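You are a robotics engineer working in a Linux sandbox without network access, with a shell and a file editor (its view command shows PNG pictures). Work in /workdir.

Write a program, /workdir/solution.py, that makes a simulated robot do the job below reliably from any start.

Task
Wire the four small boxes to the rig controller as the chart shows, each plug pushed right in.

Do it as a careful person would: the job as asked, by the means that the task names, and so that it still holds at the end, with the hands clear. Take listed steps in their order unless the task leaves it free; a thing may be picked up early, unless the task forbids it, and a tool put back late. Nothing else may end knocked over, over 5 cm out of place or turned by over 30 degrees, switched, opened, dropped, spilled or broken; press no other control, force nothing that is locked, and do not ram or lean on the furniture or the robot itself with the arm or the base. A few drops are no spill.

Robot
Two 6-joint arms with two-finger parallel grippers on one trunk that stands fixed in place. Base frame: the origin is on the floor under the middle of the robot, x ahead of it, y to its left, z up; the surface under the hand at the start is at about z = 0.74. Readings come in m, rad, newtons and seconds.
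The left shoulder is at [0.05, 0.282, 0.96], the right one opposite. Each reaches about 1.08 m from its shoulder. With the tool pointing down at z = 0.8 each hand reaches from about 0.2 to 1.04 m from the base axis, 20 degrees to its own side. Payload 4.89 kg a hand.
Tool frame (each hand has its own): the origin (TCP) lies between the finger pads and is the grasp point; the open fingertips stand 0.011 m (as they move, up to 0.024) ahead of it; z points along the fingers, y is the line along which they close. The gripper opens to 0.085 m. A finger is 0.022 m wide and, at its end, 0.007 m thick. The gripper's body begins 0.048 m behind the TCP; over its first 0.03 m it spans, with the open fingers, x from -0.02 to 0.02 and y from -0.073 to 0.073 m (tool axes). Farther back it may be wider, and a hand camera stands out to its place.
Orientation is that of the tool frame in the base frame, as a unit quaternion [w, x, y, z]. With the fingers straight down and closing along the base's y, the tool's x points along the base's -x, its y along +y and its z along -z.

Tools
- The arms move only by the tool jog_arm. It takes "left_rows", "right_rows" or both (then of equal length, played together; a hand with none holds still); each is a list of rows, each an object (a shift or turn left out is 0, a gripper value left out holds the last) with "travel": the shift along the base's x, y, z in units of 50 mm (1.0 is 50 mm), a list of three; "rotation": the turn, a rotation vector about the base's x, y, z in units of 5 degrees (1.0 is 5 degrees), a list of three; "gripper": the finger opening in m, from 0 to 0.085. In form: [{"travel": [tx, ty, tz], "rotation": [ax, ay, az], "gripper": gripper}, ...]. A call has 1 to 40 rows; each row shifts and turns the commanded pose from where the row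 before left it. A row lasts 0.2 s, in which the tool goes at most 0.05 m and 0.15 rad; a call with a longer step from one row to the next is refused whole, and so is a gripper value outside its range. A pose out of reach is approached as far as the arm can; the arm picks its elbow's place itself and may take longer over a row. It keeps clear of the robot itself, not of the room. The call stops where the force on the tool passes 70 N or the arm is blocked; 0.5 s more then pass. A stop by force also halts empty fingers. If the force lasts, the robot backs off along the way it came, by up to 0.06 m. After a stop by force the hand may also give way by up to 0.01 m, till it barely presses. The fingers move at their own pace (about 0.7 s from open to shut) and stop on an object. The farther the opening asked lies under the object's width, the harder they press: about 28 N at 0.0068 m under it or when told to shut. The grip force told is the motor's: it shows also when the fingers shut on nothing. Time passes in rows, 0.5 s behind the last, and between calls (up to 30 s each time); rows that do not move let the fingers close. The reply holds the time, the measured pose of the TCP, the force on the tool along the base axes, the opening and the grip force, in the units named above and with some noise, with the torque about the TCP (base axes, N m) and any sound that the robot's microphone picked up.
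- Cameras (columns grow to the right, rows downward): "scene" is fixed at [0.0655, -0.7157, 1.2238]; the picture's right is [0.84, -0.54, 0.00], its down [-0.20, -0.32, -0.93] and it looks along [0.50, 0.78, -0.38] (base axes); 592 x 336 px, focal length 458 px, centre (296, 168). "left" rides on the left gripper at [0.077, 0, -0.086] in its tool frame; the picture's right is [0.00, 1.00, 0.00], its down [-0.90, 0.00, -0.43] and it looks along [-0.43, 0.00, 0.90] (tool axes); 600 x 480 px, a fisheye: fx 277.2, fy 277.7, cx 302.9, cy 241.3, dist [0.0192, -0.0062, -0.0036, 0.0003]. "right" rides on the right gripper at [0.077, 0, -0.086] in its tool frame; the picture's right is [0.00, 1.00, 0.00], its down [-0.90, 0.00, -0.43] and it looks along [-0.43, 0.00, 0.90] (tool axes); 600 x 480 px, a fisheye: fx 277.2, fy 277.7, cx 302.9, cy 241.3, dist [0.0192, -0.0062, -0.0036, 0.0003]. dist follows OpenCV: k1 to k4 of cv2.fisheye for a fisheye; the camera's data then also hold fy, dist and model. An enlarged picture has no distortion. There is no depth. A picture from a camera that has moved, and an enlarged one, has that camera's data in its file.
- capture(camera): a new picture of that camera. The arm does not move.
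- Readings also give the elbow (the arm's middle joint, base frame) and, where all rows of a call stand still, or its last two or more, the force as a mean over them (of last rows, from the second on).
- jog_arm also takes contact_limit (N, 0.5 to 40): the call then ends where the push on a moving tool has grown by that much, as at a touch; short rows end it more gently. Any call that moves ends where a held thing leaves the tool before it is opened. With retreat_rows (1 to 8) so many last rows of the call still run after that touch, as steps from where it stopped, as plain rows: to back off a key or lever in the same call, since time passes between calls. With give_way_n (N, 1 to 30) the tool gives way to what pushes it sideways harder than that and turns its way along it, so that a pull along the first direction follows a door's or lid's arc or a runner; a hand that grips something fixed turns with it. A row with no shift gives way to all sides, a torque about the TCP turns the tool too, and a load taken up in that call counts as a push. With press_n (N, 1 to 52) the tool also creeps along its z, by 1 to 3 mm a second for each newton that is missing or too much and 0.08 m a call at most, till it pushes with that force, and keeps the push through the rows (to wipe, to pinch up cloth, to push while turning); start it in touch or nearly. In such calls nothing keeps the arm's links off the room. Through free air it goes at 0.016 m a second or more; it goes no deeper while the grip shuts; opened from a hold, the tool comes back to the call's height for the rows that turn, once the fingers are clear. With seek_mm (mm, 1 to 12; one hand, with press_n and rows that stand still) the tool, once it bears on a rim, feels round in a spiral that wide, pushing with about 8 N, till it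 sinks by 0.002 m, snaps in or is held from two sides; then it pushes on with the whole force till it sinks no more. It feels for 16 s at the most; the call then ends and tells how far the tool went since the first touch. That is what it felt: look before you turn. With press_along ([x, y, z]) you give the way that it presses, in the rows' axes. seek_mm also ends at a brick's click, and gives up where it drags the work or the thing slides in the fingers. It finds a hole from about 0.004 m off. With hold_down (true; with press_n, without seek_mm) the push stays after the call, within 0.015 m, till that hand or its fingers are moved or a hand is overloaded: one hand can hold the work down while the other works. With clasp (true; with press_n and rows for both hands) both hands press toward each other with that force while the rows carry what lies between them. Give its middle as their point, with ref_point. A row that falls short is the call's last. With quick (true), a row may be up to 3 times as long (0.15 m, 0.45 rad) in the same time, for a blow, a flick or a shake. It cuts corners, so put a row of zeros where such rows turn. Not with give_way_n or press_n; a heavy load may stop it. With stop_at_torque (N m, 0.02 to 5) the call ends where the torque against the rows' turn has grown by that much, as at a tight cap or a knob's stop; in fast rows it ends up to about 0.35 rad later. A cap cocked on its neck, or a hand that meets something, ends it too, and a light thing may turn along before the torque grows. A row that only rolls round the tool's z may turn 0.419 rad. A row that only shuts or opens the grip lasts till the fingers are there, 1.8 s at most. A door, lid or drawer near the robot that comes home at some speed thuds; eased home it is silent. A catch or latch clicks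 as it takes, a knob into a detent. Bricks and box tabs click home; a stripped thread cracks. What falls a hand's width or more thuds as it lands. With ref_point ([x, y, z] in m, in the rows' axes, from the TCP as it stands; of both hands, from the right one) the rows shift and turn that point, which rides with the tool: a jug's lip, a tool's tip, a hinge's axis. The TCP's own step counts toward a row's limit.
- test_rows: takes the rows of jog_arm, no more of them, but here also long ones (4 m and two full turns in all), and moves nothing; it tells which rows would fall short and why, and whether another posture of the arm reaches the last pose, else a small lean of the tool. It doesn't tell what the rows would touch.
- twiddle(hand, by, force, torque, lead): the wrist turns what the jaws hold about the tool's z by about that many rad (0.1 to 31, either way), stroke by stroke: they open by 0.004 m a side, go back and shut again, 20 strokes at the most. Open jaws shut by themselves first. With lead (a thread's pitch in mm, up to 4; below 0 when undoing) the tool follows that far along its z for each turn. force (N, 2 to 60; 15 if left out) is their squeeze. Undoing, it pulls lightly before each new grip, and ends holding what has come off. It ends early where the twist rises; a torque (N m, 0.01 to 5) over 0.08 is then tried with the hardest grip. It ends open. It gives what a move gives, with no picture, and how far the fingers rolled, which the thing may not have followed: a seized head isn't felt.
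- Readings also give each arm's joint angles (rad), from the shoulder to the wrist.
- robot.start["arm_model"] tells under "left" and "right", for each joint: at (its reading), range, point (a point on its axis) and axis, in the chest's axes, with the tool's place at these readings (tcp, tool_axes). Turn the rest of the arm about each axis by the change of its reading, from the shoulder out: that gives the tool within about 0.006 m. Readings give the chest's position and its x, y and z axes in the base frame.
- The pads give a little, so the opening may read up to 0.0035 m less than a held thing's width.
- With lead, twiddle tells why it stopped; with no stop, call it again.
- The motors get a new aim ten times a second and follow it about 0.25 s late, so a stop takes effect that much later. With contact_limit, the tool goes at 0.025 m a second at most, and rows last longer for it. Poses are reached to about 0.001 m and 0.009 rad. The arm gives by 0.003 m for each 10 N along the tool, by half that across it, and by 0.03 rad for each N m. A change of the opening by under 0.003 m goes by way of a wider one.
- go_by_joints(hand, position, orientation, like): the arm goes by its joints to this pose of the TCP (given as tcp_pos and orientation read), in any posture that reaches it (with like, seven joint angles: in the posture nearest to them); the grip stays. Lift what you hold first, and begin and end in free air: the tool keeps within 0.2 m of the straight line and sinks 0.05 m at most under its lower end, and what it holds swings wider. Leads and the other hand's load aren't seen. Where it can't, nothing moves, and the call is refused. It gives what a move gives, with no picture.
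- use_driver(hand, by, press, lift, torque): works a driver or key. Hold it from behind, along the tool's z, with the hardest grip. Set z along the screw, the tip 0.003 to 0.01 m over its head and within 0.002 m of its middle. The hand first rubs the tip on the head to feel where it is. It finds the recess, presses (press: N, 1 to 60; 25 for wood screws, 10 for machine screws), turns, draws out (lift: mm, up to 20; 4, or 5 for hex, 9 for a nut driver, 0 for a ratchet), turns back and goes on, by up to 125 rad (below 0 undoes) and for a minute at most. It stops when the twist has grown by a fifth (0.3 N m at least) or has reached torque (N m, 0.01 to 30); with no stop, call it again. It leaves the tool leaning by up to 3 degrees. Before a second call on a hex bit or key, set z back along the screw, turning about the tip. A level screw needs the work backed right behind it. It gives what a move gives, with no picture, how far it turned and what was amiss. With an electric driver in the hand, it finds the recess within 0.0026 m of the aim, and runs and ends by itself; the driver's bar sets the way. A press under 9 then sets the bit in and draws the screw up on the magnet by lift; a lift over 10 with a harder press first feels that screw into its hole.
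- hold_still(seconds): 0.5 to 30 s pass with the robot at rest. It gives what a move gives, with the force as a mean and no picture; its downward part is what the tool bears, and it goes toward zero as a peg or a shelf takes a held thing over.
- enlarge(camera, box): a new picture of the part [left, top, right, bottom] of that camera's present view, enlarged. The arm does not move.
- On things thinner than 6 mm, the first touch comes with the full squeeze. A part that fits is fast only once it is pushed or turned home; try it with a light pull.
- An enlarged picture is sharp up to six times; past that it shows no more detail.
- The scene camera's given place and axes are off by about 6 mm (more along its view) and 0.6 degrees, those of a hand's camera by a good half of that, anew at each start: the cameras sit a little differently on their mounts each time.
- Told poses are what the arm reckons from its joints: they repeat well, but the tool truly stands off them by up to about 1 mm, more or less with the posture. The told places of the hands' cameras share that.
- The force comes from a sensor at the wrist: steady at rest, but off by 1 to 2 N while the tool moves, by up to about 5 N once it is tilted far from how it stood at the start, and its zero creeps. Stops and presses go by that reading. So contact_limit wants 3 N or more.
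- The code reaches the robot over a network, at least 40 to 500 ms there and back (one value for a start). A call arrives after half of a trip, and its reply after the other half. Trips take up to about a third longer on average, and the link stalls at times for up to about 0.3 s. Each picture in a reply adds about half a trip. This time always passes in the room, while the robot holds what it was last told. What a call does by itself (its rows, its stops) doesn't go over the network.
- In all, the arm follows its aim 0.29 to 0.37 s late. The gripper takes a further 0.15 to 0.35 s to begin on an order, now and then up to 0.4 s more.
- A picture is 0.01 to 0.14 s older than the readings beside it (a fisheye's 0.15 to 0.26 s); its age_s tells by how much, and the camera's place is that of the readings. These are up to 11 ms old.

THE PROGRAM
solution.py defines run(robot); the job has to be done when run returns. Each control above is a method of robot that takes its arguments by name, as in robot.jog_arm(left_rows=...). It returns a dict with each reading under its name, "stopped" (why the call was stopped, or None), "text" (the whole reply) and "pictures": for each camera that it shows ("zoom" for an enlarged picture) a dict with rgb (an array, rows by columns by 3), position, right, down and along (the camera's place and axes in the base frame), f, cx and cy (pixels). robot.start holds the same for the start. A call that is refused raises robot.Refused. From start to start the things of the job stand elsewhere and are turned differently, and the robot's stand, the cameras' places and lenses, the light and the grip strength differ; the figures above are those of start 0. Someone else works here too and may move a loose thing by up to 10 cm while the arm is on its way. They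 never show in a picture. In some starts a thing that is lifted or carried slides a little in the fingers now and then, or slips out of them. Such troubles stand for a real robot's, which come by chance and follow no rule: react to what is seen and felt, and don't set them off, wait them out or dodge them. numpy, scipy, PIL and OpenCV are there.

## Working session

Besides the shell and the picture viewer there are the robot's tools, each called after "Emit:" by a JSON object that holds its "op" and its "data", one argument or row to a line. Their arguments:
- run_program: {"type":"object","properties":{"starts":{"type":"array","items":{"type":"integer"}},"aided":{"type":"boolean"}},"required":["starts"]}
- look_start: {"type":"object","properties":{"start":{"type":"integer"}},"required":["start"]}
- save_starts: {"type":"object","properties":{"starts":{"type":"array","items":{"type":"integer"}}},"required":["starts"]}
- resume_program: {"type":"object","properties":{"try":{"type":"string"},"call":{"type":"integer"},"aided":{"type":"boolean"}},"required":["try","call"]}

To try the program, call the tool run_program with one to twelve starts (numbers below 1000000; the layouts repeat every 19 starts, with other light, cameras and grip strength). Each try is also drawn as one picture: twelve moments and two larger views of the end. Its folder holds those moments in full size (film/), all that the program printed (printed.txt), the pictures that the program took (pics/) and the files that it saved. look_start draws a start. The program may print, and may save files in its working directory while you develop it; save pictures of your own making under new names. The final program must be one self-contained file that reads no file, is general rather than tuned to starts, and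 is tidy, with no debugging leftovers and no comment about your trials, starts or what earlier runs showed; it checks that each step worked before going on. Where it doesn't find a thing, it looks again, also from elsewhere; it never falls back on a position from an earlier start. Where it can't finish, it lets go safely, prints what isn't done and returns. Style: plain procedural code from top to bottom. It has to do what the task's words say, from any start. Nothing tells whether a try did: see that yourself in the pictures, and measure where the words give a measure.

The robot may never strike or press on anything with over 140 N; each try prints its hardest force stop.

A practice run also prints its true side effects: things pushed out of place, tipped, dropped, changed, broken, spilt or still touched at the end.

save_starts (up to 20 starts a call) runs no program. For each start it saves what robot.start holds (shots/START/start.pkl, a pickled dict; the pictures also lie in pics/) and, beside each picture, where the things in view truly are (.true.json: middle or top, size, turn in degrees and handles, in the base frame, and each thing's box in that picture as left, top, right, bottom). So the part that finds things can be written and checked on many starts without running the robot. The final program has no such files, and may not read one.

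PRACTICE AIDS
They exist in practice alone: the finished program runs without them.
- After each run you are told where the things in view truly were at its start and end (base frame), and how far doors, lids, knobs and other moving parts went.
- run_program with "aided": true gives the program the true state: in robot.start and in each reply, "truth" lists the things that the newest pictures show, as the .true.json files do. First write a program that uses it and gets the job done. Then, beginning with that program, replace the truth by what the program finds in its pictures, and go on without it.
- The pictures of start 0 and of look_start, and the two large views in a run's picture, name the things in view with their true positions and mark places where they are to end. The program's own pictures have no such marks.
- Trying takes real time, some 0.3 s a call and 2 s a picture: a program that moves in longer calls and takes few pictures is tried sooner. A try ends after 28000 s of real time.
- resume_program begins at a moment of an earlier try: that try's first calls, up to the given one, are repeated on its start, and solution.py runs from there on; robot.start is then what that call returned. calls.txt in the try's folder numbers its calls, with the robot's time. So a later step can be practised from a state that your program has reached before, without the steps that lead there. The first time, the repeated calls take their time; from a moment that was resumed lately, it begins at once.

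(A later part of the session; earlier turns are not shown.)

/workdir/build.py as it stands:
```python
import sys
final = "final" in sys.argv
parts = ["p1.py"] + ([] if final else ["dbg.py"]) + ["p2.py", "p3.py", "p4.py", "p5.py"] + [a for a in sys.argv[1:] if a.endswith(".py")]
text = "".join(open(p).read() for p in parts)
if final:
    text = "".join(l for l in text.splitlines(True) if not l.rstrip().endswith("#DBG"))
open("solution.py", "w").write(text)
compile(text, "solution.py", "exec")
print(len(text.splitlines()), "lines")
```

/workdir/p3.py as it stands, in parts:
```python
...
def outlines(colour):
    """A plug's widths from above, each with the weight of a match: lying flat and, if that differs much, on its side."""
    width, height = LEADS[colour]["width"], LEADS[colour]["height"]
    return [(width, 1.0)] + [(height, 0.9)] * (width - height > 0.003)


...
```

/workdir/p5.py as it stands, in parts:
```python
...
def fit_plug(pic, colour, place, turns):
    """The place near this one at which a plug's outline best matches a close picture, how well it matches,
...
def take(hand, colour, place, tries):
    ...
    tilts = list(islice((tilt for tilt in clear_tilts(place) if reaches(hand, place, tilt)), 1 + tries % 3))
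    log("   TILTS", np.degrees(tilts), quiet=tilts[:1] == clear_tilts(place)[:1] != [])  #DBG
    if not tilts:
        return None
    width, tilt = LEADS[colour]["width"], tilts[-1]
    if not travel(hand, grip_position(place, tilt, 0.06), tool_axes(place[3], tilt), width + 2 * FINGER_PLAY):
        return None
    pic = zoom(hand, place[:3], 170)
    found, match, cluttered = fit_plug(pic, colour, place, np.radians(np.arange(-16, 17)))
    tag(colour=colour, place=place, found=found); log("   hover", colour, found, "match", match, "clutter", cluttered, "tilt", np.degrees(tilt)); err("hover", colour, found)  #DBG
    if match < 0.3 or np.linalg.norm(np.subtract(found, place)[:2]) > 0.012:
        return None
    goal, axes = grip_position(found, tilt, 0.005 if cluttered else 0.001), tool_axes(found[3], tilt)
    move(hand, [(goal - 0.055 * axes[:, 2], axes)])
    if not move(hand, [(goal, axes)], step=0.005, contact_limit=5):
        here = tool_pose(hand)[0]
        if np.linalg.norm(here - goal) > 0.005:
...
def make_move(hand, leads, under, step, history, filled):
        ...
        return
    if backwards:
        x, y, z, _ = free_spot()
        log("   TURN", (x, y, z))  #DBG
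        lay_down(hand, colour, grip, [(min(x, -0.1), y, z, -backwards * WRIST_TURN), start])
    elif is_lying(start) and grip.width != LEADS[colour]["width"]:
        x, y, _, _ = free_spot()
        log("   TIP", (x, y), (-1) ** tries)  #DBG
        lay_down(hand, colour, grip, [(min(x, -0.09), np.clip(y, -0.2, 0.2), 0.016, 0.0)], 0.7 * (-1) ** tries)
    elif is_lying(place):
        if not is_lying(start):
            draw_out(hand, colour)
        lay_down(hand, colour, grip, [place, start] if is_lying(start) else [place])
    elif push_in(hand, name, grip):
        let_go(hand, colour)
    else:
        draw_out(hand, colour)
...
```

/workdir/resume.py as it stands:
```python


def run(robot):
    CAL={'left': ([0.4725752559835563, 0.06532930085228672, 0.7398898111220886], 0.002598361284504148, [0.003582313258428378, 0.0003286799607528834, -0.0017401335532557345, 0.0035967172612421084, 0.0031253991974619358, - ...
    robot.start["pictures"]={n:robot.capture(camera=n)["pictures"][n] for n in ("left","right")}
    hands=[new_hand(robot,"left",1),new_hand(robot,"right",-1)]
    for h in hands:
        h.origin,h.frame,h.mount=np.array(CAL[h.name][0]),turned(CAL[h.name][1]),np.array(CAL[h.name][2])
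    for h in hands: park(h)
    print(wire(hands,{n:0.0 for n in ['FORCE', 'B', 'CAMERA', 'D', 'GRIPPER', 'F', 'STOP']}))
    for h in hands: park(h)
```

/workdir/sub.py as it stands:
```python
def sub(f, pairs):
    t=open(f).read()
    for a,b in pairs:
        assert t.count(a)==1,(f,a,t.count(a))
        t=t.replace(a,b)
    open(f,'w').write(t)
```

View /workdir/v/m.jpg

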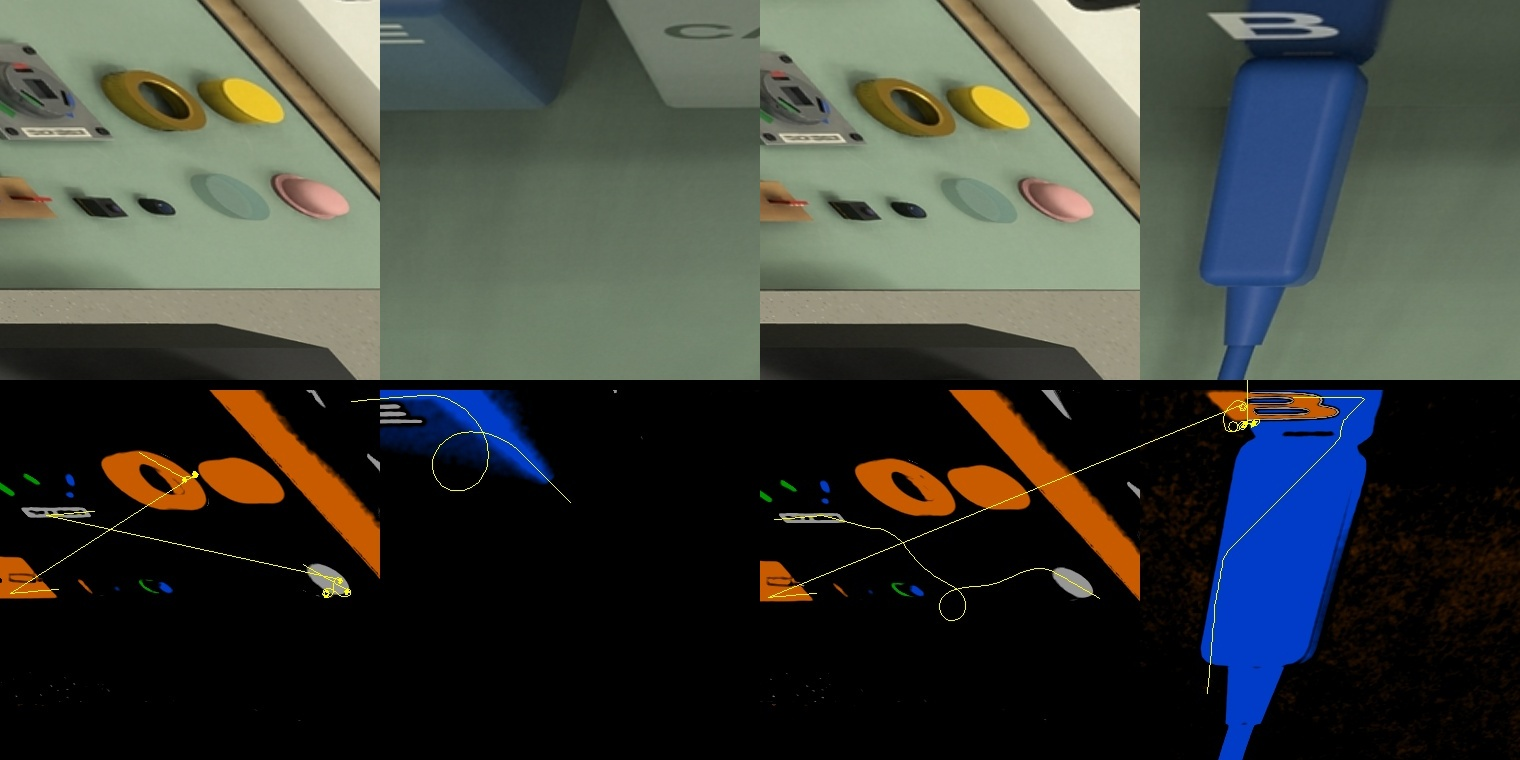

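```bash
cd /workdir && python build.py resume.py
```

```text
1087 lines
```

Emit:
{"op": "resume_program", "data": {
  "try": "023_start2019",
  "call": 1118,
  "aided": true
}}

```text
start 2019: the program ran to its end; ended at 3881 s after 1365 calls; force stops 0; side effects: none; picture: runs/026_start2019/film.png
truly, at the start (base frame, m): blue lead middle [0.287, 0.239, 0.743]; blue plug middle [0.353, 0.335, 0.747], turned -56.0 degrees; blue plug middle [0.4, 0.265, 0.747], turned -56.0 degrees; white lead middle [0.31, 0.032, 0.743]; white plug middle [0.404, 0.081, 0.746], turned -86.0 degrees; white plug middle [0.41, -0.003, 0.746], turned -86.0 degrees; green lead middle [0.282, -0.006, 0.744]; green plug middle [0.383, -0.048, 0.747], turned -88.0 degrees; green plug middle [0.379, 0.037, 0.747], turned -90.0 degrees; orange lead middle [0.261, -0.155, 0.743]; orange plug middle [0.366, -0.178, 0.746], turned -79.0 degrees; orange plug middle [0.35, -0.096, 0.746], turned -79.0 degrees; wiring chart middle [0.723, 0.074, 0.873], turned -85.0 degrees
truly, at the end (base frame, m): blue lead middle [0.38, 0.21, 0.759]; blue plug middle [0.467, 0.32, 0.78], turned -90.0 degrees; blue plug middle [0.467, 0.125, 0.78], turned -90.0 degrees; white lead middle [0.387, 0.15, 0.783]; white plug middle [0.456, 0.242, 0.78], turned -88.0 degrees; white plug middle [0.456, 0.086, 0.78], turned 89.0 degrees; green lead middle [0.338, -0.065, 0.774]; green plug middle [0.372, 0.04, 0.749], turned -141.0 degrees; green plug middle [0.458, -0.112, 0.78], turned -91.0 degrees; orange lead middle [0.368, -0.091, 0.771]; orange plug middle [0.456, -0.189, 0.779], turned -92.0 degrees; orange plug middle [0.457, -0.035, 0.78], turned -90.0 degrees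; sensor barrel middle [0.398, -0.43, 0.761], turned -90.0 degrees; red light board middle [0.292, -0.448, 0.76], turned -90.0 degrees; sensor leaflet middle [0.617, -0.55, 0.873], turned -90.0 degrees; diffuser ring middle [0.398, -0.35, 0.746], turned -90.0 degrees
['D']
```

```bash
cd /workdir && grep "survey\|MOVE\|TIP\|RAKE\|TURN\|shut\|  gap\|true-hover" runs/026_start2019/log.txt | cut -c1-170 | head -150
```

```text
survey 0 1754.3 b['in','in']L306 w['in',(-68,-3,-100)]L299 g['in','in']L315 o['in','in']L313
MOVE green 0 [-0.156, -0.068, 0.007, 1.0036]
      true-hover [0.8, 0.4, 0.6] -179.0 tilt 88 thick 16
      shut [-0.0232, -0.0206, 0.0625] 0.016 20.7 [-0.4, 0.5, 0.8]
   gap D [58.5, 0.0] match 0.0
survey 1 1792.8 b['in','in']L307 w['in',(-68,-1,-100)]L296 g[(-163,-71,90),'in']L280 o['in','in']L313
MOVE blue 1 [-0.076, 0.1055, 0.0075, -0.48]
      true-hover [-0.4, -0.3, 0.1] 0.0 tilt 89 thick 16
      shut [-0.0227, 0.0597, 0.0578] 0.0154 20.3 [0.7, 1.0, 0.1]
   gap B [58.5, 0.0] match 0.0
survey 2 1830.7 b['in',(-78,106,-30)]L303 w['in',(-82,20,-85)]L301 g[(-163,-69,90),'in']L282 o['in','in']L315
MOVE white 1 in
      true-hover [-0.3, 0.0, 3.1] 137.0 tilt 90 thick 18
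      shut [-0.0832, 0.0353, 0.0254] 0.0122 20.9 [1.2, 1.0, 0.6]
   TIP [-0.156, 0.068] 1
   gap C [58.5, 0.0] match 0.0
survey 3 1866.9 b['in',(-74,114,-35)]L305 w['in',(-140,66,-100)]L274 g[(-163,-69,90),'in']L282 o['in','in']L314
MOVE green 0 in
      true-hover [1.2, 1.1, 0.6] 173.0 tilt 90 thick 16
      shut [-0.1612, -0.0746, 0.0264] 0.0141 20.5 [-0.9, -0.1, 1.3]
   TIP [-0.156, -0.048] -1
   gap D [58.5, 0.0] match 0.0
survey 4 1904.1 b['in',(-72,112,-35)]L305 w['in',(-137,66,-100)]L273 g[(-151,-55,55),'in']L295 o['in','in']L315
MOVE white 1 in
      true-hover [-0.8, -0.4, 0.1] -180.0 tilt 90 thick 12
      shut [-0.1346, 0.0803, 0.0268] 0.0179 20.6 [1.2, 0.7, 0.7]
   gap C [-0.25, 0.0] match 0.8423
survey 5 1964.0 b['in',(-72,114,-35)]L303 w['in','in']UNSEEN310 g[(-151,-53,55),'in']L294 o['in','in']L314
survey 6 1971.1 b['in',(-72,112,-30)]L306 w['in','in']L281 g[(-153,-57,55),'in']L302 o['in','in']L315
MOVE green 0 in
      true-hover [0.3, 0.8, 0.6] -154.0 tilt 90 thick 16
      shut [-0.1552, -0.0602, 0.0274] 0.0141 20.4 [-1.1, -0.3, 1.4]
   TIP [-0.076, -0.048] 1
   gap D [58.5, 0.0] match 0.0
survey 7 2006.8 b['in',(-70,110,-35)]L304 w['in','in']UNSEEN310 g[(-98,-57,50),'in']L274 o['in','in']L314
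survey 8 2013.9 b['in',(-70,110,-30)]L307 w['in','in']L281 g[(-99,-59,50),'in']L287 o['in','in']L315
MOVE blue 1 in
      true-hover [0.1, -0.3, 0.6] 1.0 tilt 81 thick 26
      shut [-0.0784, 0.1176, 0.026] 0.0147 20.7 [0.7, 0.9, 0.5]
   gap B [-0.25, 0.0] match 0.8404
survey 9 2062.5 b['in','in']L307 w['in','in']UNSEEN310 g[(-98,-53,50),'in']L276 o['in','in']L314
survey 10 2069.5 b['in','in']L305 w['in','in']UNSEEN310 g[(-99,-57,50),'in']L287 o['in','in']L314
survey 11 2077.0 b['in','in']L310 w['in','in']UNSEEN310 g[(-98,-54,50),'in']UNSEEN305 o['in','in']L313
MOVE green 0 in
      true-hover [-1.3, 2.4, 0.6] -87.0 tilt 90 thick 16
      shut [-0.1005, -0.0586, 0.0252] 0.0141 20.5 [-0.7, 0.3, 1.5]
   TIP [-0.076, -0.048] -1
   gap D [58.5, 0.0] match 0.0
survey 12 2113.2 b['in','in']L307 w['in','in']UNSEEN310 g[(-90,-55,20),'in']L292 o['in','in']L315
survey 13 2120.3 b['in','in']L304 w['in','in']UNSEEN310 g[(-91,-57,20),'in']L303 o['in','in']L315
survey 14 2127.7 b['in','in']L313 w['in','in']UNSEEN310 g[(-90,-56,20),'in']L281 o['in','in']L313
MOVE green 0 in
      true-hover [0.5, -0.0, 0.6] -149.0 tilt 90 thick 16
      shut [-0.0972, -0.0552, 0.027] 0.0141 20.7 [-0.6, -0.1, 1.1]
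   TIP [-0.056, -0.048] 1
   gap D [58.5, 0.0] match 0.0
survey 15 2159.6 b['in','in']L305 w['in','in']UNSEEN310 g[(-94,-45,30),'in']L290 o['in','in']L313
survey 16 2166.7 b['in','in']L304 w['in','in']UNSEEN310 g[(-95,-47,30),'in']L303 o['in','in']L315
survey 17 2174.2 b['in','in']L312 w['in','in']UNSEEN310 g[(-94,-46,30),'in']L280 o['in','in']L313
MOVE green 0 in
      true-hover [0.3, 0.2, 0.6] -151.0 tilt 90 thick 16
      shut [-0.1023, -0.0481, 0.0276] 0.0141 21.0 [-0.4, -0.5, 1.4]
   TIP [-0.056, -0.048] -1
   gap D [58.5, 0.0] match 0.0
survey 18 2206.3 b['in','in']L307 w['in','in']UNSEEN310 g[(-90,-53,20),'in']L293 o['in','in']L315
survey 19 2213.6 b['in','in']L304 w['in','in']UNSEEN310 g[(-91,-55,20),'in']L304 o['in','in']L315
survey 20 2221.1 b['in','in']L313 w['in','in']UNSEEN310 g[(-90,-54,20),'in']L282 o['in','in']L314
MOVE green 0 in
      true-hover [0.1, 0.6, 0.6] -152.0 tilt 90 thick 16
      shut [-0.0948, -0.0543, 0.026] 0.0141 21.3 [-0.8, 0.0, 1.3]
   TIP [-0.056, -0.048] 1
   gap D [58.5, 0.0] match 0.0
survey 21 2252.8 b['in','in']L305 w['in','in']UNSEEN310 g[(-98,-47,35),'in']L286 o['in','in']L313
survey 22 2260.0 b['in','in']L304 w['in','in']UNSEEN310 g[(-97,-47,35),'in']L302 o['in','in']L315
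survey 23 2267.5 b['in','in']L312 w['in','in']UNSEEN310 g[(-96,-46,35),'in']L278 o['in','in']L313
MOVE green 0 in
      true-hover [-0.0, 0.9, 0.6] -151.0 tilt 90 thick 16
      shut [-0.1006, -0.0485, 0.0314] 0.0141 20.3 [-0.8, -0.4, 1.9]
   TIP [-0.056, -0.048] -1
   gap D [58.5, 0.0] match 0.0
survey 24 2299.9 b['in','in']L306 w['in','in']UNSEEN310 g[(-92,-55,20),'in']L289 o['in','in']L312
survey 25 2307.0 b['in','in']L303 w['in','in']UNSEEN310 g[(-93,-57,20),'in']L302 o['in','in']L315
survey 26 2314.4 b['in','in']L312 w['in','in']UNSEEN310 g[(-88,-54,20),'in']L283 o['in','in']L313
MOVE green 0 in
      true-hover [0.2, 1.2, 0.6] -151.0 tilt 90 thick 16
      shut [-0.0985, -0.0565, 0.0263] 0.0141 21.1 [-0.8, -0.7, 1.4]
   TIP [-0.056, -0.048] 1
   gap D [58.5, 0.0] match 0.0
survey 27 2346.6 b['in','in']L305 w['in','in']UNSEEN310 g[(-110,-91,55),'in']UNSEEN305 o['in','in']L312
survey 28 2353.8 b['in','in']L303 w['in','in']UNSEEN310 g[(-109,-91,55),'in']UNSEEN305 o['in','in']L315
survey 29 2361.3 b['in','in']L313 w['in','in']UNSEEN310 g[(-108,-88,55),'in']UNSEEN305 o['in','in']L314
MOVE orange 0 [-0.056, -0.1255, 0.0065, 0.3054]
      true-hover [-1.9, -0.1, -0.4] 0.0 tilt 90 thick 14
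      shut [-0.0226, -0.1001, 0.058] 0.0131 20.9 [-0.6, -2.3, 0.9]
   gap F [58.5, 0.0] match 0.0
survey 30 2392.7 b['in','in']L305 w['in','in']UNSEEN310 g[(-112,-109,50),'in']UNSEEN305 o[(-50,-123,15),'in']L319
survey 31 2399.6 b['in','in']L304 w['in','in']UNSEEN310 g[(-111,-111,50),'in']L272 o[(-52,-125,15),'in']L321
survey 32 2407.0 b['in','in']L313 w['in','in']UNSEEN310 g[(-110,-107,50),'in']UNSEEN305 o[(-50,-123,15),'in']L316
MOVE orange 0 in
      true-hover [-1.7, 0.3, 1.1] 1.0 tilt 86 thick 17
      shut [-0.0579, -0.1235, 0.0268] 0.0131 21.0 [-1.2, -0.9, 1.1]
   gap F [-0.75, 0.0] match 0.916
survey 33 2463.9 b['in','in']L306 w['in','in']UNSEEN310 g[(-112,-109,45),'in']UNSEEN305 o['in','in']L315
survey 34 2471.1 b['in','in']L304 w['in','in']UNSEEN310 g[(-113,-111,45),'in']UNSEEN305 o['in','in']L315
survey 35 2478.6 b['in','in']L313 w['in','in']UNSEEN310 g[(-112,-109,50),'in']UNSEEN305 o['in','in']L313
MOVE green 0 in
      true-hover [-3.2, 1.7, 0.6] -9.0 tilt 90 thick 16
      shut [-0.1146, -0.1119, 0.0295] 0.0141 20.6 [-1.2, -0.7, 1.2]
   TIP [-0.056, -0.048] -1
   gap D [58.5, 0.0] match 0.0
survey 36 2510.5 b['in','in']L306 w['in','in']UNSEEN310 g[(-82,-69,35),'in']L276 o['in','in']L316
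survey 37 2517.6 b['in','in']L303 w['in','in']UNSEEN310 g[(-83,-71,40),'in']L291 o['in','in']L320
survey 38 2525.0 b['in','in']L314 w['in','in']UNSEEN310 g[(-84,-70,40),'in']UNSEEN305 o['in','in']L319
MOVE orange 0 [-0.056, -0.1055, 0.0065, 0.3927]
      true-hover [-2.4, -0.2, 0.6] 0.0 tilt 88 thick 15
      shut [-0.0261, -0.0983, 0.0639] 0.0131 20.9 [0.9, -2.9, 0.7]
   gap F [58.5, 0.0] match 0.0
survey 39 2556.9 b['in','in']L305 w['in','in']UNSEEN310 g[(-84,-71,40),'in']UNSEEN305 o[(-56,-109,20),'in']L314
survey 40 2563.9 b['in','in']L304 w['in','in']UNSEEN310 g[(-83,-71,40),'in']L276 o[(-60,-111,20),'in']L316
survey 41 2571.3 b['in','in']L312 w['in','in']UNSEEN310 g[(-84,-70,40),'in']UNSEEN305 o[(-58,-109,20),'in']L313
MOVE green 0 in
      true-hover [-1.8, 1.8, 0.6] -43.0 tilt 90 thick 16
      shut [-0.0875, -0.0738, 0.026] 0.0141 20.8 [-0.9, -1.5, 1.4]
   TIP [-0.096, -0.048] 1
   gap D [58.5, 0.0] match 0.0
survey 42 2604.2 b['in','in']L307 w['in','in']UNSEEN310 g[(-143,-149,80),'in']UNSEEN305 o[(-54,-121,20),'in']L308
survey 43 2611.2 b['in','in']L304 w['in','in']UNSEEN310 g[(-145,-151,85),'in']UNSEEN305 o[(-54,-121,20),'in']L308
survey 44 2618.6 b['in','in']L313 w['in','in']UNSEEN310 g[(-144,-145,85),'in']UNSEEN305 o[(-54,-121,20),'in']L308
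MOVE green 0 in
      true-hover [-9.1, 0.4, 6.6] 8.0 tilt 91 thick 20
   gap D [58.5, 0.0] match 0.0
survey 45 2637.8 b['in','in']L307 w['in','in']UNSEEN310 g[(-143,-149,80),'in']UNSEEN305 o[(-54,-121,20),'in']L308
survey 46 2645.0 b['in','in']L304 w['in','in']UNSEEN310 g[(-145,-151,85),'in']UNSEEN305 o[(-56,-123,20),'in']L306
survey 47 2652.7 b['in','in']L314 w['in','in']UNSEEN310 g[(-144,-145,85),'in']UNSEEN305 o[(-54,-121,20),'in']L309
MOVE green 0 in
      true-hover [-7.1, 0.4, 6.6] 8.0 tilt 91 thick 20
   gap D [58.5, 0.0] match 0.0
survey 48 2671.7 b['in','in']L305 w['in','in']UNSEEN310 g[(-143,-149,80),'in']UNSEEN305 o[(-54,-121,20),'in']L307
survey 49 2678.8 b['in','in']L303 w['in','in']UNSEEN310 g[(-145,-151,85),'in']UNSEEN305 o[(-56,-123,20),'in']L305
survey 50 2686.1 b['in','in']L312 w['in','in']UNSEEN310 g[(-144,-145,85),'in']UNSEEN305 o[(-54,-121,20),'in']L308
MOVE green 0 in
      true-hover [-7.6, 0.4, 6.6] 8.0 tilt 91 thick 20
   gap D [58.5, 0.0] match 0.0
survey 51 2704.9 b['in','in']L305 w['in','in']UNSEEN310 g[(-143,-151,80),'in']UNSEEN305 o[(-54,-121,20),'in']L307
survey 52 2711.9 b['in','in']L303 w['in','in']UNSEEN310 g[(-143,-151,80),'in']UNSEEN305 o[(-56,-123,20),'in']L305
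survey 53 2719.3 b['in','in']L312 w['in','in']UNSEEN310 g[(-144,-145,85),'in']UNSEEN305 o[(-54,-121,20),'in']L308
MOVE green 0 in
      true-hover [-9.2, 0.3, 6.6] 8.0 tilt 91 thick 20
   gap D [58.5, 0.0] match 0.0
survey 54 2738.4 b['in','in']L307 w['in','in']UNSEEN310 g[(-143,-149,80),'in']UNSEEN305 o[(-54,-121,20),'in']L309
```

```bash
cd /workdir && cat > e.py <<'E'
from sub import sub
sub('p5.py',[('0.016, 0.0)], 0.7 * (-1) ** tries)','0.021, 0.0)], 0.95 * (-1) ** tries)')])
E
python e.py; grep -n "def lay_down" -A 12 p5.py; grep -n "def is_lying" -A2 p1.py
```

```text
105:def lay_down(hand, colour, grip, spots, roll=0.0):
106-    """Lay the plug at the first of these spots that it can be brought to, and let go."""
107-    for spot in spots:
108-        if not is_holding(hand, grip):
109-            break
110-        carry(hand, grip, spot, roll)
111-        here, axes = tool_pose(hand)
112-        if is_lying(here + axes @ grip.middle):
113-            break
114-    let_go(hand, colour)
115-
116-
117-def draw_out(hand, colour):
77:def is_lying(place):
78-    return place[2] < SOCKET_Z / 2
79-
```

```bash
cd /workdir && cat > cap.py <<'E'

_mm=make_move
def make_move(hand, leads, under, step, history, filled):
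    if len(history)>=12: raise SystemError("cap")
    _mm(hand, leads, under, step, history, filled)
E
python build.py resume.py cap.py
```

```text
1092 lines
```

Emit:
{"op": "resume_program", "data": {
  "try": "023_start2019",
  "call": 1118,
  "aided": true
}}

```text
start 2019: the program crashed; ended at 2371 s after 366 calls; force stops 0; side effects: none; picture: runs/027_start2019/film.png
truly, at the start (base frame, m): blue lead middle [0.287, 0.239, 0.743]; blue plug middle [0.353, 0.335, 0.747], turned -56.0 degrees; blue plug middle [0.4, 0.265, 0.747], turned -56.0 degrees; white lead middle [0.31, 0.032, 0.743]; white plug middle [0.404, 0.081, 0.746], turned -86.0 degrees; white plug middle [0.41, -0.003, 0.746], turned -86.0 degrees; green lead middle [0.282, -0.006, 0.744]; green plug middle [0.383, -0.048, 0.747], turned -88.0 degrees; green plug middle [0.379, 0.037, 0.747], turned -90.0 degrees; orange lead middle [0.261, -0.155, 0.743]; orange plug middle [0.366, -0.178, 0.746], turned -79.0 degrees; orange plug middle [0.35, -0.096, 0.746], turned -79.0 degrees; wiring chart middle [0.723, 0.074, 0.873], turned -85.0 degrees
truly, at the end (base frame, m): blue lead middle [0.378, 0.209, 0.759]; blue plug middle [0.467, 0.32, 0.78], turned -90.0 degrees; blue plug middle [0.461, 0.125, 0.78], turned -90.0 degrees; white lead middle [0.397, 0.155, 0.786]; white plug middle [0.456, 0.242, 0.78], turned -88.0 degrees; white plug middle [0.456, 0.086, 0.78], turned 88.0 degrees; green lead middle [0.328, -0.089, 0.775]; green plug middle [0.35, 0.004, 0.75], turned -145.0 degrees; green plug middle [0.458, -0.113, 0.78], turned -90.0 degrees; orange lead middle [0.335, -0.068, 0.754]; orange plug middle [0.386, -0.173, 0.746], turned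 -128.0 degrees; orange plug middle [0.457, -0.035, 0.78], turned -90.0 degrees; green light board middle [0.292, -0.352, 0.76], turned -90.0 degrees; diffuser ring middle [0.398, -0.35, 0.746], turned -90.0 degrees; wiring chart middle [0.723, 0.074, 0.873], turned -85.0 degrees; blue light board middle [0.292, -0.4, 0.76], turned -90.0 degrees
Traceback (most recent call last):
  File "solution.py", line 1086, in run
    print(wire(hands,{n:0.0 for n in ['FORCE', 'B', 'CAMERA', 'D', 'GRIPPER', 'F', 'STOP']}))
          ~~~~^^^^^^^^^^^^^^^^^^^^^^^^^^^^^^^^^^^^^^^^^^^^^^^^^^^^^^^^^^^^^^^^^^^^^^^^^^^^^^
  File "solution.py", line 1043, in wire
    make_move(hand, leads, under, step, history, filled)
    ~~~~~~~~~^^^^^^^^^^^^^^^^^^^^^^^^^^^^^^^^^^^^^^^^^^^
  File "solution.py", line 1091, in make_move
    if len(history)>=12: raise SystemError("cap")
                         ^^^^^^^^^^^^^^^^^^^^^^^^
SystemError: cap
```

```bash
cd /workdir && grep "MOVE\|TIP\|RAKE\|TURN\|shut\|  gap\|true-hover\|jog\|-open" runs/027_start2019/log.txt | cut -c1-200 | head -120; ls runs/027_start2019/film
```

```text
MOVE green 0 [-0.156, -0.068, 0.007, 1.0036]
      true-hover [0.8, 0.9, 0.6] -179.0 tilt 88 thick 16
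      shut [-0.0235, -0.0206, 0.062] 0.016 21.0 [-1.4, 2.0, 1.2]
      jog 1771.3 [-0.0499, -0.0217, 0.0616] F [-0.4, 0.6, 1.2] 0.016 ['heard: pop']
      before-open [-0.1602, -0.0747, 0.0297]
      after-open [-0.1603, -0.0748, 0.0297] [-0.5, 0.2, 1.2]
   gap D [58.5, 0.0] match 0.0
MOVE blue 1 [-0.076, 0.1055, 0.0075, -0.48]
      true-hover [-0.4, -0.3, 0.1] 0.0 tilt 89 thick 16
      shut [-0.0235, 0.0598, 0.0581] 0.0154 21.0 [0.2, 0.8, 0.1]
      jog 1813.0 [-0.0663, 0.0599, 0.0578] F [1.5, 0.9, -0.1] 0.0147 ['heard: pop']
      before-open [-0.0836, 0.1095, 0.0259]
      after-open [-0.0839, 0.11, 0.0256] [1.6, 1.0, 1.2]
   gap B [58.5, 0.0] match 0.0
MOVE white 1 in
      true-hover [-0.3, 0.2, 3.1] 139.0 tilt 90 thick 18
      shut [-0.0795, 0.0309, 0.0256] 0.0122 21.0 [1.5, 1.5, 0.9]
   TIP [-0.156, 0.068] 1
      before-open [-0.1632, 0.0526, 0.032]
      after-open [-0.1632, 0.0527, 0.032] [1.8, -0.4, -0.6]
   gap C [58.5, 0.0] match 0.0
MOVE green 0 in
      true-hover [1.2, 0.6, 0.6] 174.0 tilt 90 thick 16
      shut [-0.1608, -0.0753, 0.0266] 0.0141 20.8 [-0.9, -0.6, 1.9]
   TIP [-0.156, -0.048] -1
      before-open [-0.1643, -0.0316, 0.0325]
      after-open [-0.1648, -0.0311, 0.0325] [-0.1, 2.0, -0.1]
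   gap D [58.5, 0.0] match 0.0
MOVE green 0 in
      true-hover [-1.0, 2.1, 0.6] -91.0 tilt 89 thick 16
      shut [-0.1482, -0.0677, 0.0276] 0.0141 21.1 [-1.1, 0.1, 1.4]
   TIP [-0.156, -0.048] 1
      before-open [-0.1673, -0.0652, 0.0524]
      after-open [-0.1673, -0.0652, 0.0524] [-2.1, -1.2, 0.9]
   gap D [58.5, 0.0] match 0.0
MOVE white 1 in
      true-hover [-0.7, 0.7, 0.1] 179.0 tilt 90 thick 12
      shut [-0.101, 0.1052, 0.0277] 0.0179 20.9 [1.1, 0.6, 3.3]
      jog 2016.6 [-0.024, 0.0199, 0.0659] F [-0.6, 0.6, 0.4] 0.0179 ['the left tool went since the first touch: [0.0103, -0.0006, 0.0047]', 'heard: snap', 'stopped in row 3 (left hand): it sank and be
      jog 2020.0 [-0.0232, 0.02, 0.0657] F [-22.2, 1.6, 4.7] 0.0179 []
      jog 2022.1 [-0.0236, 0.0201, 0.0652] F [-4.1, 0.8, 0.5] 0.0179 []
      before-open [-0.0236, 0.0201, 0.0652]
      after-open [-0.0237, 0.0201, 0.0652] [1.1, 1.0, 0.1]
   gap C [-0.25, 0.0] match 0.8342
MOVE blue 1 in
      true-hover [-0.4, 0.4, 0.6] -1.0 tilt 82 thick 24
      shut [-0.0772, 0.1281, 0.0303] 0.0147 21.4 [0.6, 0.7, 0.3]
      jog 2069.2 [-0.0423, 0.0603, 0.0674] F [-0.3, 1.2, -0.5] 0.0147 ['the left tool went since the first touch: [0.011, 0.0001, 0.0042]', 'stopped in row 3 (left hand): it sank and bears again, or i
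      jog 2072.7 [-0.0227, 0.0601, 0.0629] F [-19.6, -0.6, -8.8] 0.0147 []
      jog 2074.7 [-0.0228, 0.0601, 0.0629] F [-5.5, -1.2, -11.8] 0.0147 []
      jog 2082.9 [-0.0844, 0.0915, 0.0322] F [1.2, 0.9, 0.8] 0.0154 ['stopped in row 10 (left hand): the force on the tool changed by as much as was asked; the commanded pose now l']
      before-open [-0.0844, 0.0915, 0.0322]
      after-open [-0.0834, 0.0908, 0.0322] [1.0, 0.9, 0.3]
   gap B [58.5, 0.0] match 0.0
MOVE green 0 in
      true-hover [0.7, 2.6, 0.6] -148.0 tilt 90 thick 16
      shut [-0.1866, -0.0405, 0.0265] 0.0141 20.7 [-0.6, -0.7, 1.5]
   TIP [-0.076, -0.048] -1
      before-open [-0.0976, -0.0321, 0.0333]
      after-open [-0.0975, -0.0321, 0.0334] [-0.2, 1.4, -0.1]
   gap D [58.5, 0.0] match 0.0
MOVE blue 1 in
      true-hover [-0.2, -0.6, 0.6] -0.0 tilt 81 thick 26
      shut [-0.0812, 0.0954, 0.0273] 0.0147 21.0 [1.1, 1.2, 0.8]
      jog 2190.9 [-0.0447, 0.0603, 0.0636] F [0.0, 0.8, 0.0] 0.0147 ['the left tool went since the first touch: [0.0098, 0.0004, 0.0047]', 'stopped in row 3 (left hand): it sank and bears again, or is
      jog 2194.4 [-0.0245, 0.0603, 0.0591] F [-16.7, 0.1, -7.3] 0.0147 []
      jog 2196.4 [-0.0246, 0.0603, 0.0591] F [-2.2, -0.2, -12.5] 0.0147 []
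      before-open [-0.0246, 0.0603, 0.0591]
      after-open [-0.0247, 0.0603, 0.059] [0.2, 1.4, 0.1]
   gap B [5.25, 0.0] match 0.8452
MOVE green 0 in
      true-hover [0.0, 0.5, 0.6] -122.0 tilt 90 thick 16
      shut [-0.0879, -0.0706, 0.0268] 0.0141 21.3 [-0.8, 0.4, 1.4]
   TIP [-0.076, -0.048] 1
      before-open [-0.0993, -0.0643, 0.0323]
      after-open [-0.0994, -0.0643, 0.0323] [-2.2, -2.1, 2.1]
   gap D [58.5, 0.0] match 0.0
MOVE orange 1 [-0.056, -0.25, 0.0065, -0.3927]
      true-hover [-1.5, -0.1, -0.4] 0.0 tilt 90 thick 14
      shut [-0.0225, -0.2552, 0.0577] 0.0131 21.3 [-1.7, -2.2, 1.1]
      jog 2292.3 [-0.0464, -0.2552, 0.0579] F [-0.2, -0.5, 1.0] 0.0131 ['heard: pop']
      jog 2297.5 [-0.0626, -0.247, 0.0259] F [-0.4, -0.4, 1.5] 0.0128 ['stopped in row 9 (right hand): the force on the tool changed by as much as was asked; the commanded pose now l']
      before-open [-0.0626, -0.247, 0.0259]
      after-open [-0.0626, -0.247, 0.0259] [-0.8, -0.1, 1.1]
   gap STOP [3.5, 0.0] match 0.1045
MOVE green 0 in
      true-hover [-2.3, 0.4, 0.6] 18.0 tilt 90 thick 16
      shut [-0.1333, -0.1456, 0.0275] 0.0141 20.9 [-1.0, -0.8, 1.7]
   TIP [-0.156, -0.048] -1
      before-open [-0.1673, -0.0314, 0.0328]
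      after-open [-0.1672, -0.0314, 0.0329] [-0.3, 1.4, -0.1]
   gap D [4.0, 0.0] match 0.0051
MOVE green 1 in
00_1743s.png
01_1835s.png
02_1835s.png
03_1932s.png
04_1932s.png
05_2038s.png
06_2038s.png
07_2146s.png
08_2146s.png
09_2263s.png
10_2263s.png
11_2371s.png
```

```bash
cd /workdir && python build.py final && awk 'length>120 {print FILENAME": "FNR": "length}' solution.py; grep -n -i "dbg\|log(\|truth\|open(\|pickle" solution.py; python - <<'E'
import ast
t=ast.parse(open('solution.py').read())
loads={n.id for n in ast.walk(t) if isinstance(n,ast.Name) and isinstance(n.ctx,ast.Load)}
for n in t.body:
    if isinstance(n,(ast.FunctionDef,ast.ClassDef)) and n.name not in loads: print('unused',n.name)
    if isinstance(n,(ast.Import,ast.ImportFrom)):
        for a in n.names:
            if (a.asname or a.name) not in loads: print('unused import',a.name)
    if isinstance(n,ast.Assign):
        for x in ast.walk(n):
            if isinstance(x,ast.Name) and isinstance(x.ctx,ast.Store) and x.id not in loads: print('unused const',x.id)
for f in ast.walk(t):
    if isinstance(f,ast.FunctionDef):
        L={n.id for n in ast.walk(f) if isinstance(n,ast.Name) and isinstance(n.ctx,ast.Load)}
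        S={n.id for n in ast.walk(f) if isinstance(n,ast.Name) and isinstance(n.ctx,ast.Store)}|{a.arg for a in f.args.args}
        if S-L-{'_'}: print(f.name,S-L-{'_'})
E
grep -n "def fit_plug" -A 30 solution.py; python -c "print([(s,s%19) for s in range(3001,3025)])"
```

```text
1004 lines
solution.py: 356: 121
106:    return np.log(cv2.GaussianBlur(pic["rgb"].astype(np.float32), (0, 0), 0.7) + 8.0)
333:    least_light = np.clip(0.5 * (np.log(263) - level[::2].mean() - around), 0.06, 0.18)
731:def fit_plug(pic, colour, place, turns):
732-    """The place near this one at which a plug's outline best matches a close picture, how well it matches,
733-    and whether another lead shows where the fingers would come down."""
734-    lead, step, pic = LEADS[colour], 0.0005, reframed(pic, place[:3], place[3])
735-    ground = plane(*[np.arange(-100, 101) * step] * 2, 0.0)
736-    scores = colour_scores(sample(log_colours(pic), project(pic, ground)), step, ground[..., 0] < 0.01)
737-    ways = np.array([way for way in product((-1, 0, 1), repeat=3) if any(way)])
738-    rounding = 0.003 * ways / np.linalg.norm(ways, axis=1)[:, None]
739-    disc = cv2.getStructuringElement(cv2.MORPH_ELLIPSE, (11, 11))
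740-    matches = []
741-    for (width, odds), turn in product(outlines(colour), turns):
742-        size = np.array([BODY, width, lead["width"] + lead["height"] - width])
743-        corners = ways[ways.all(axis=1)] * (size / 2 - 0.003) + (size[2] - lead["height"]) / 2 * UP
744-        points = (corners[:, None] + rounding).reshape(-1, 3) @ turned(turn).T
745-        flat = at_height(points[:, :2], pic["position"], points[:, 2], 0.0) / step + 60
746-        body = np.zeros((121, 121), np.float32)
747-        cv2.fillConvexPoly(body, cv2.convexHull(np.int32(flat[:, ::-1] * 16)), 1.0, shift=4)
748-        inside, outside = body - cv2.erode(body, disc), cv2.dilate(body, disc) - body
749-        model = inside / inside.sum() - outside / outside.sum()
750-        matches.append(odds * cv2.matchTemplate(np.float32(scores[colour]), model, cv2.TM_CCORR))
751-    best, row, col = np.unravel_index(np.argmax(matches), np.shape(matches))
752-    shift, turn = ground[row + 60, col + 60], turns[best % len(turns)]
753-    along, across, _ = np.moveaxis((ground - shift) @ turned(turn), -1, 0)
754-    fingers = (abs(along + GRIP_BACK + 0.003) < 0.014) & (abs(across) < lead["width"] / 2 + FINGER_PLAY + 0.008)
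755-    cluttered = max(scores[other][fingers].mean() for other in LEADS if other != colour) > 0.01
756-    return (*(place[:3] + turned(place[3]) @ shift), place[3] + turn), matches[best][row, col], cluttered
757-
758-
759-def is_holding(hand, grip):
760-    return abs(reading(hand, "opening") - grip.width) < 0.0035
761-
[(3001, 18), (3002, 0), (3003, 1), (3004, 2), (3005, 3), (3006, 4), (3007, 5), (3008, 6), (3009, 7), (3010, 8), (3011, 9), (3012, 10), (3013, 11), (3014, 12), (3015, 13), (3016, 14), (3017, 15), (3018, 16), (3019, 17), (3020, 18), (3021, 0), (3022, 1), (3023, 2), (3024, 3)]
```

```bash
cd /workdir && cat > e.py <<'E'
from sub import sub
sub('p3.py',[('''"""A plug's widths from above, each with the weight of a match: lying flat and, if that differs much, on its side."""''',
'''"""A plug's widths from above, with weights for their matches: flat and, if that differs much, on its side."""''')])
sub('p5.py',[('def fit_plug(pic, colour, place, turns):','def fit_plug(pic, colour, place):'),
('''    matches = []
    for (width, odds), turn''','''    turns, matches = np.radians(np.arange(-16, 17)), []
    for (width, odds), turn'''),
('fit_plug(pic, colour, place, np.radians(np.arange(-16, 17)))','fit_plug(pic, colour, place)')])
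E
python e.py; python build.py final && awk 'length>120' solution.py; grep -n "fit_plug" solution.py; cp solution.py old/final_c.py
```

```text
1004 lines
731:def fit_plug(pic, colour, place):
786:    found, match, cluttered = fit_plug(pic, colour, place)
```

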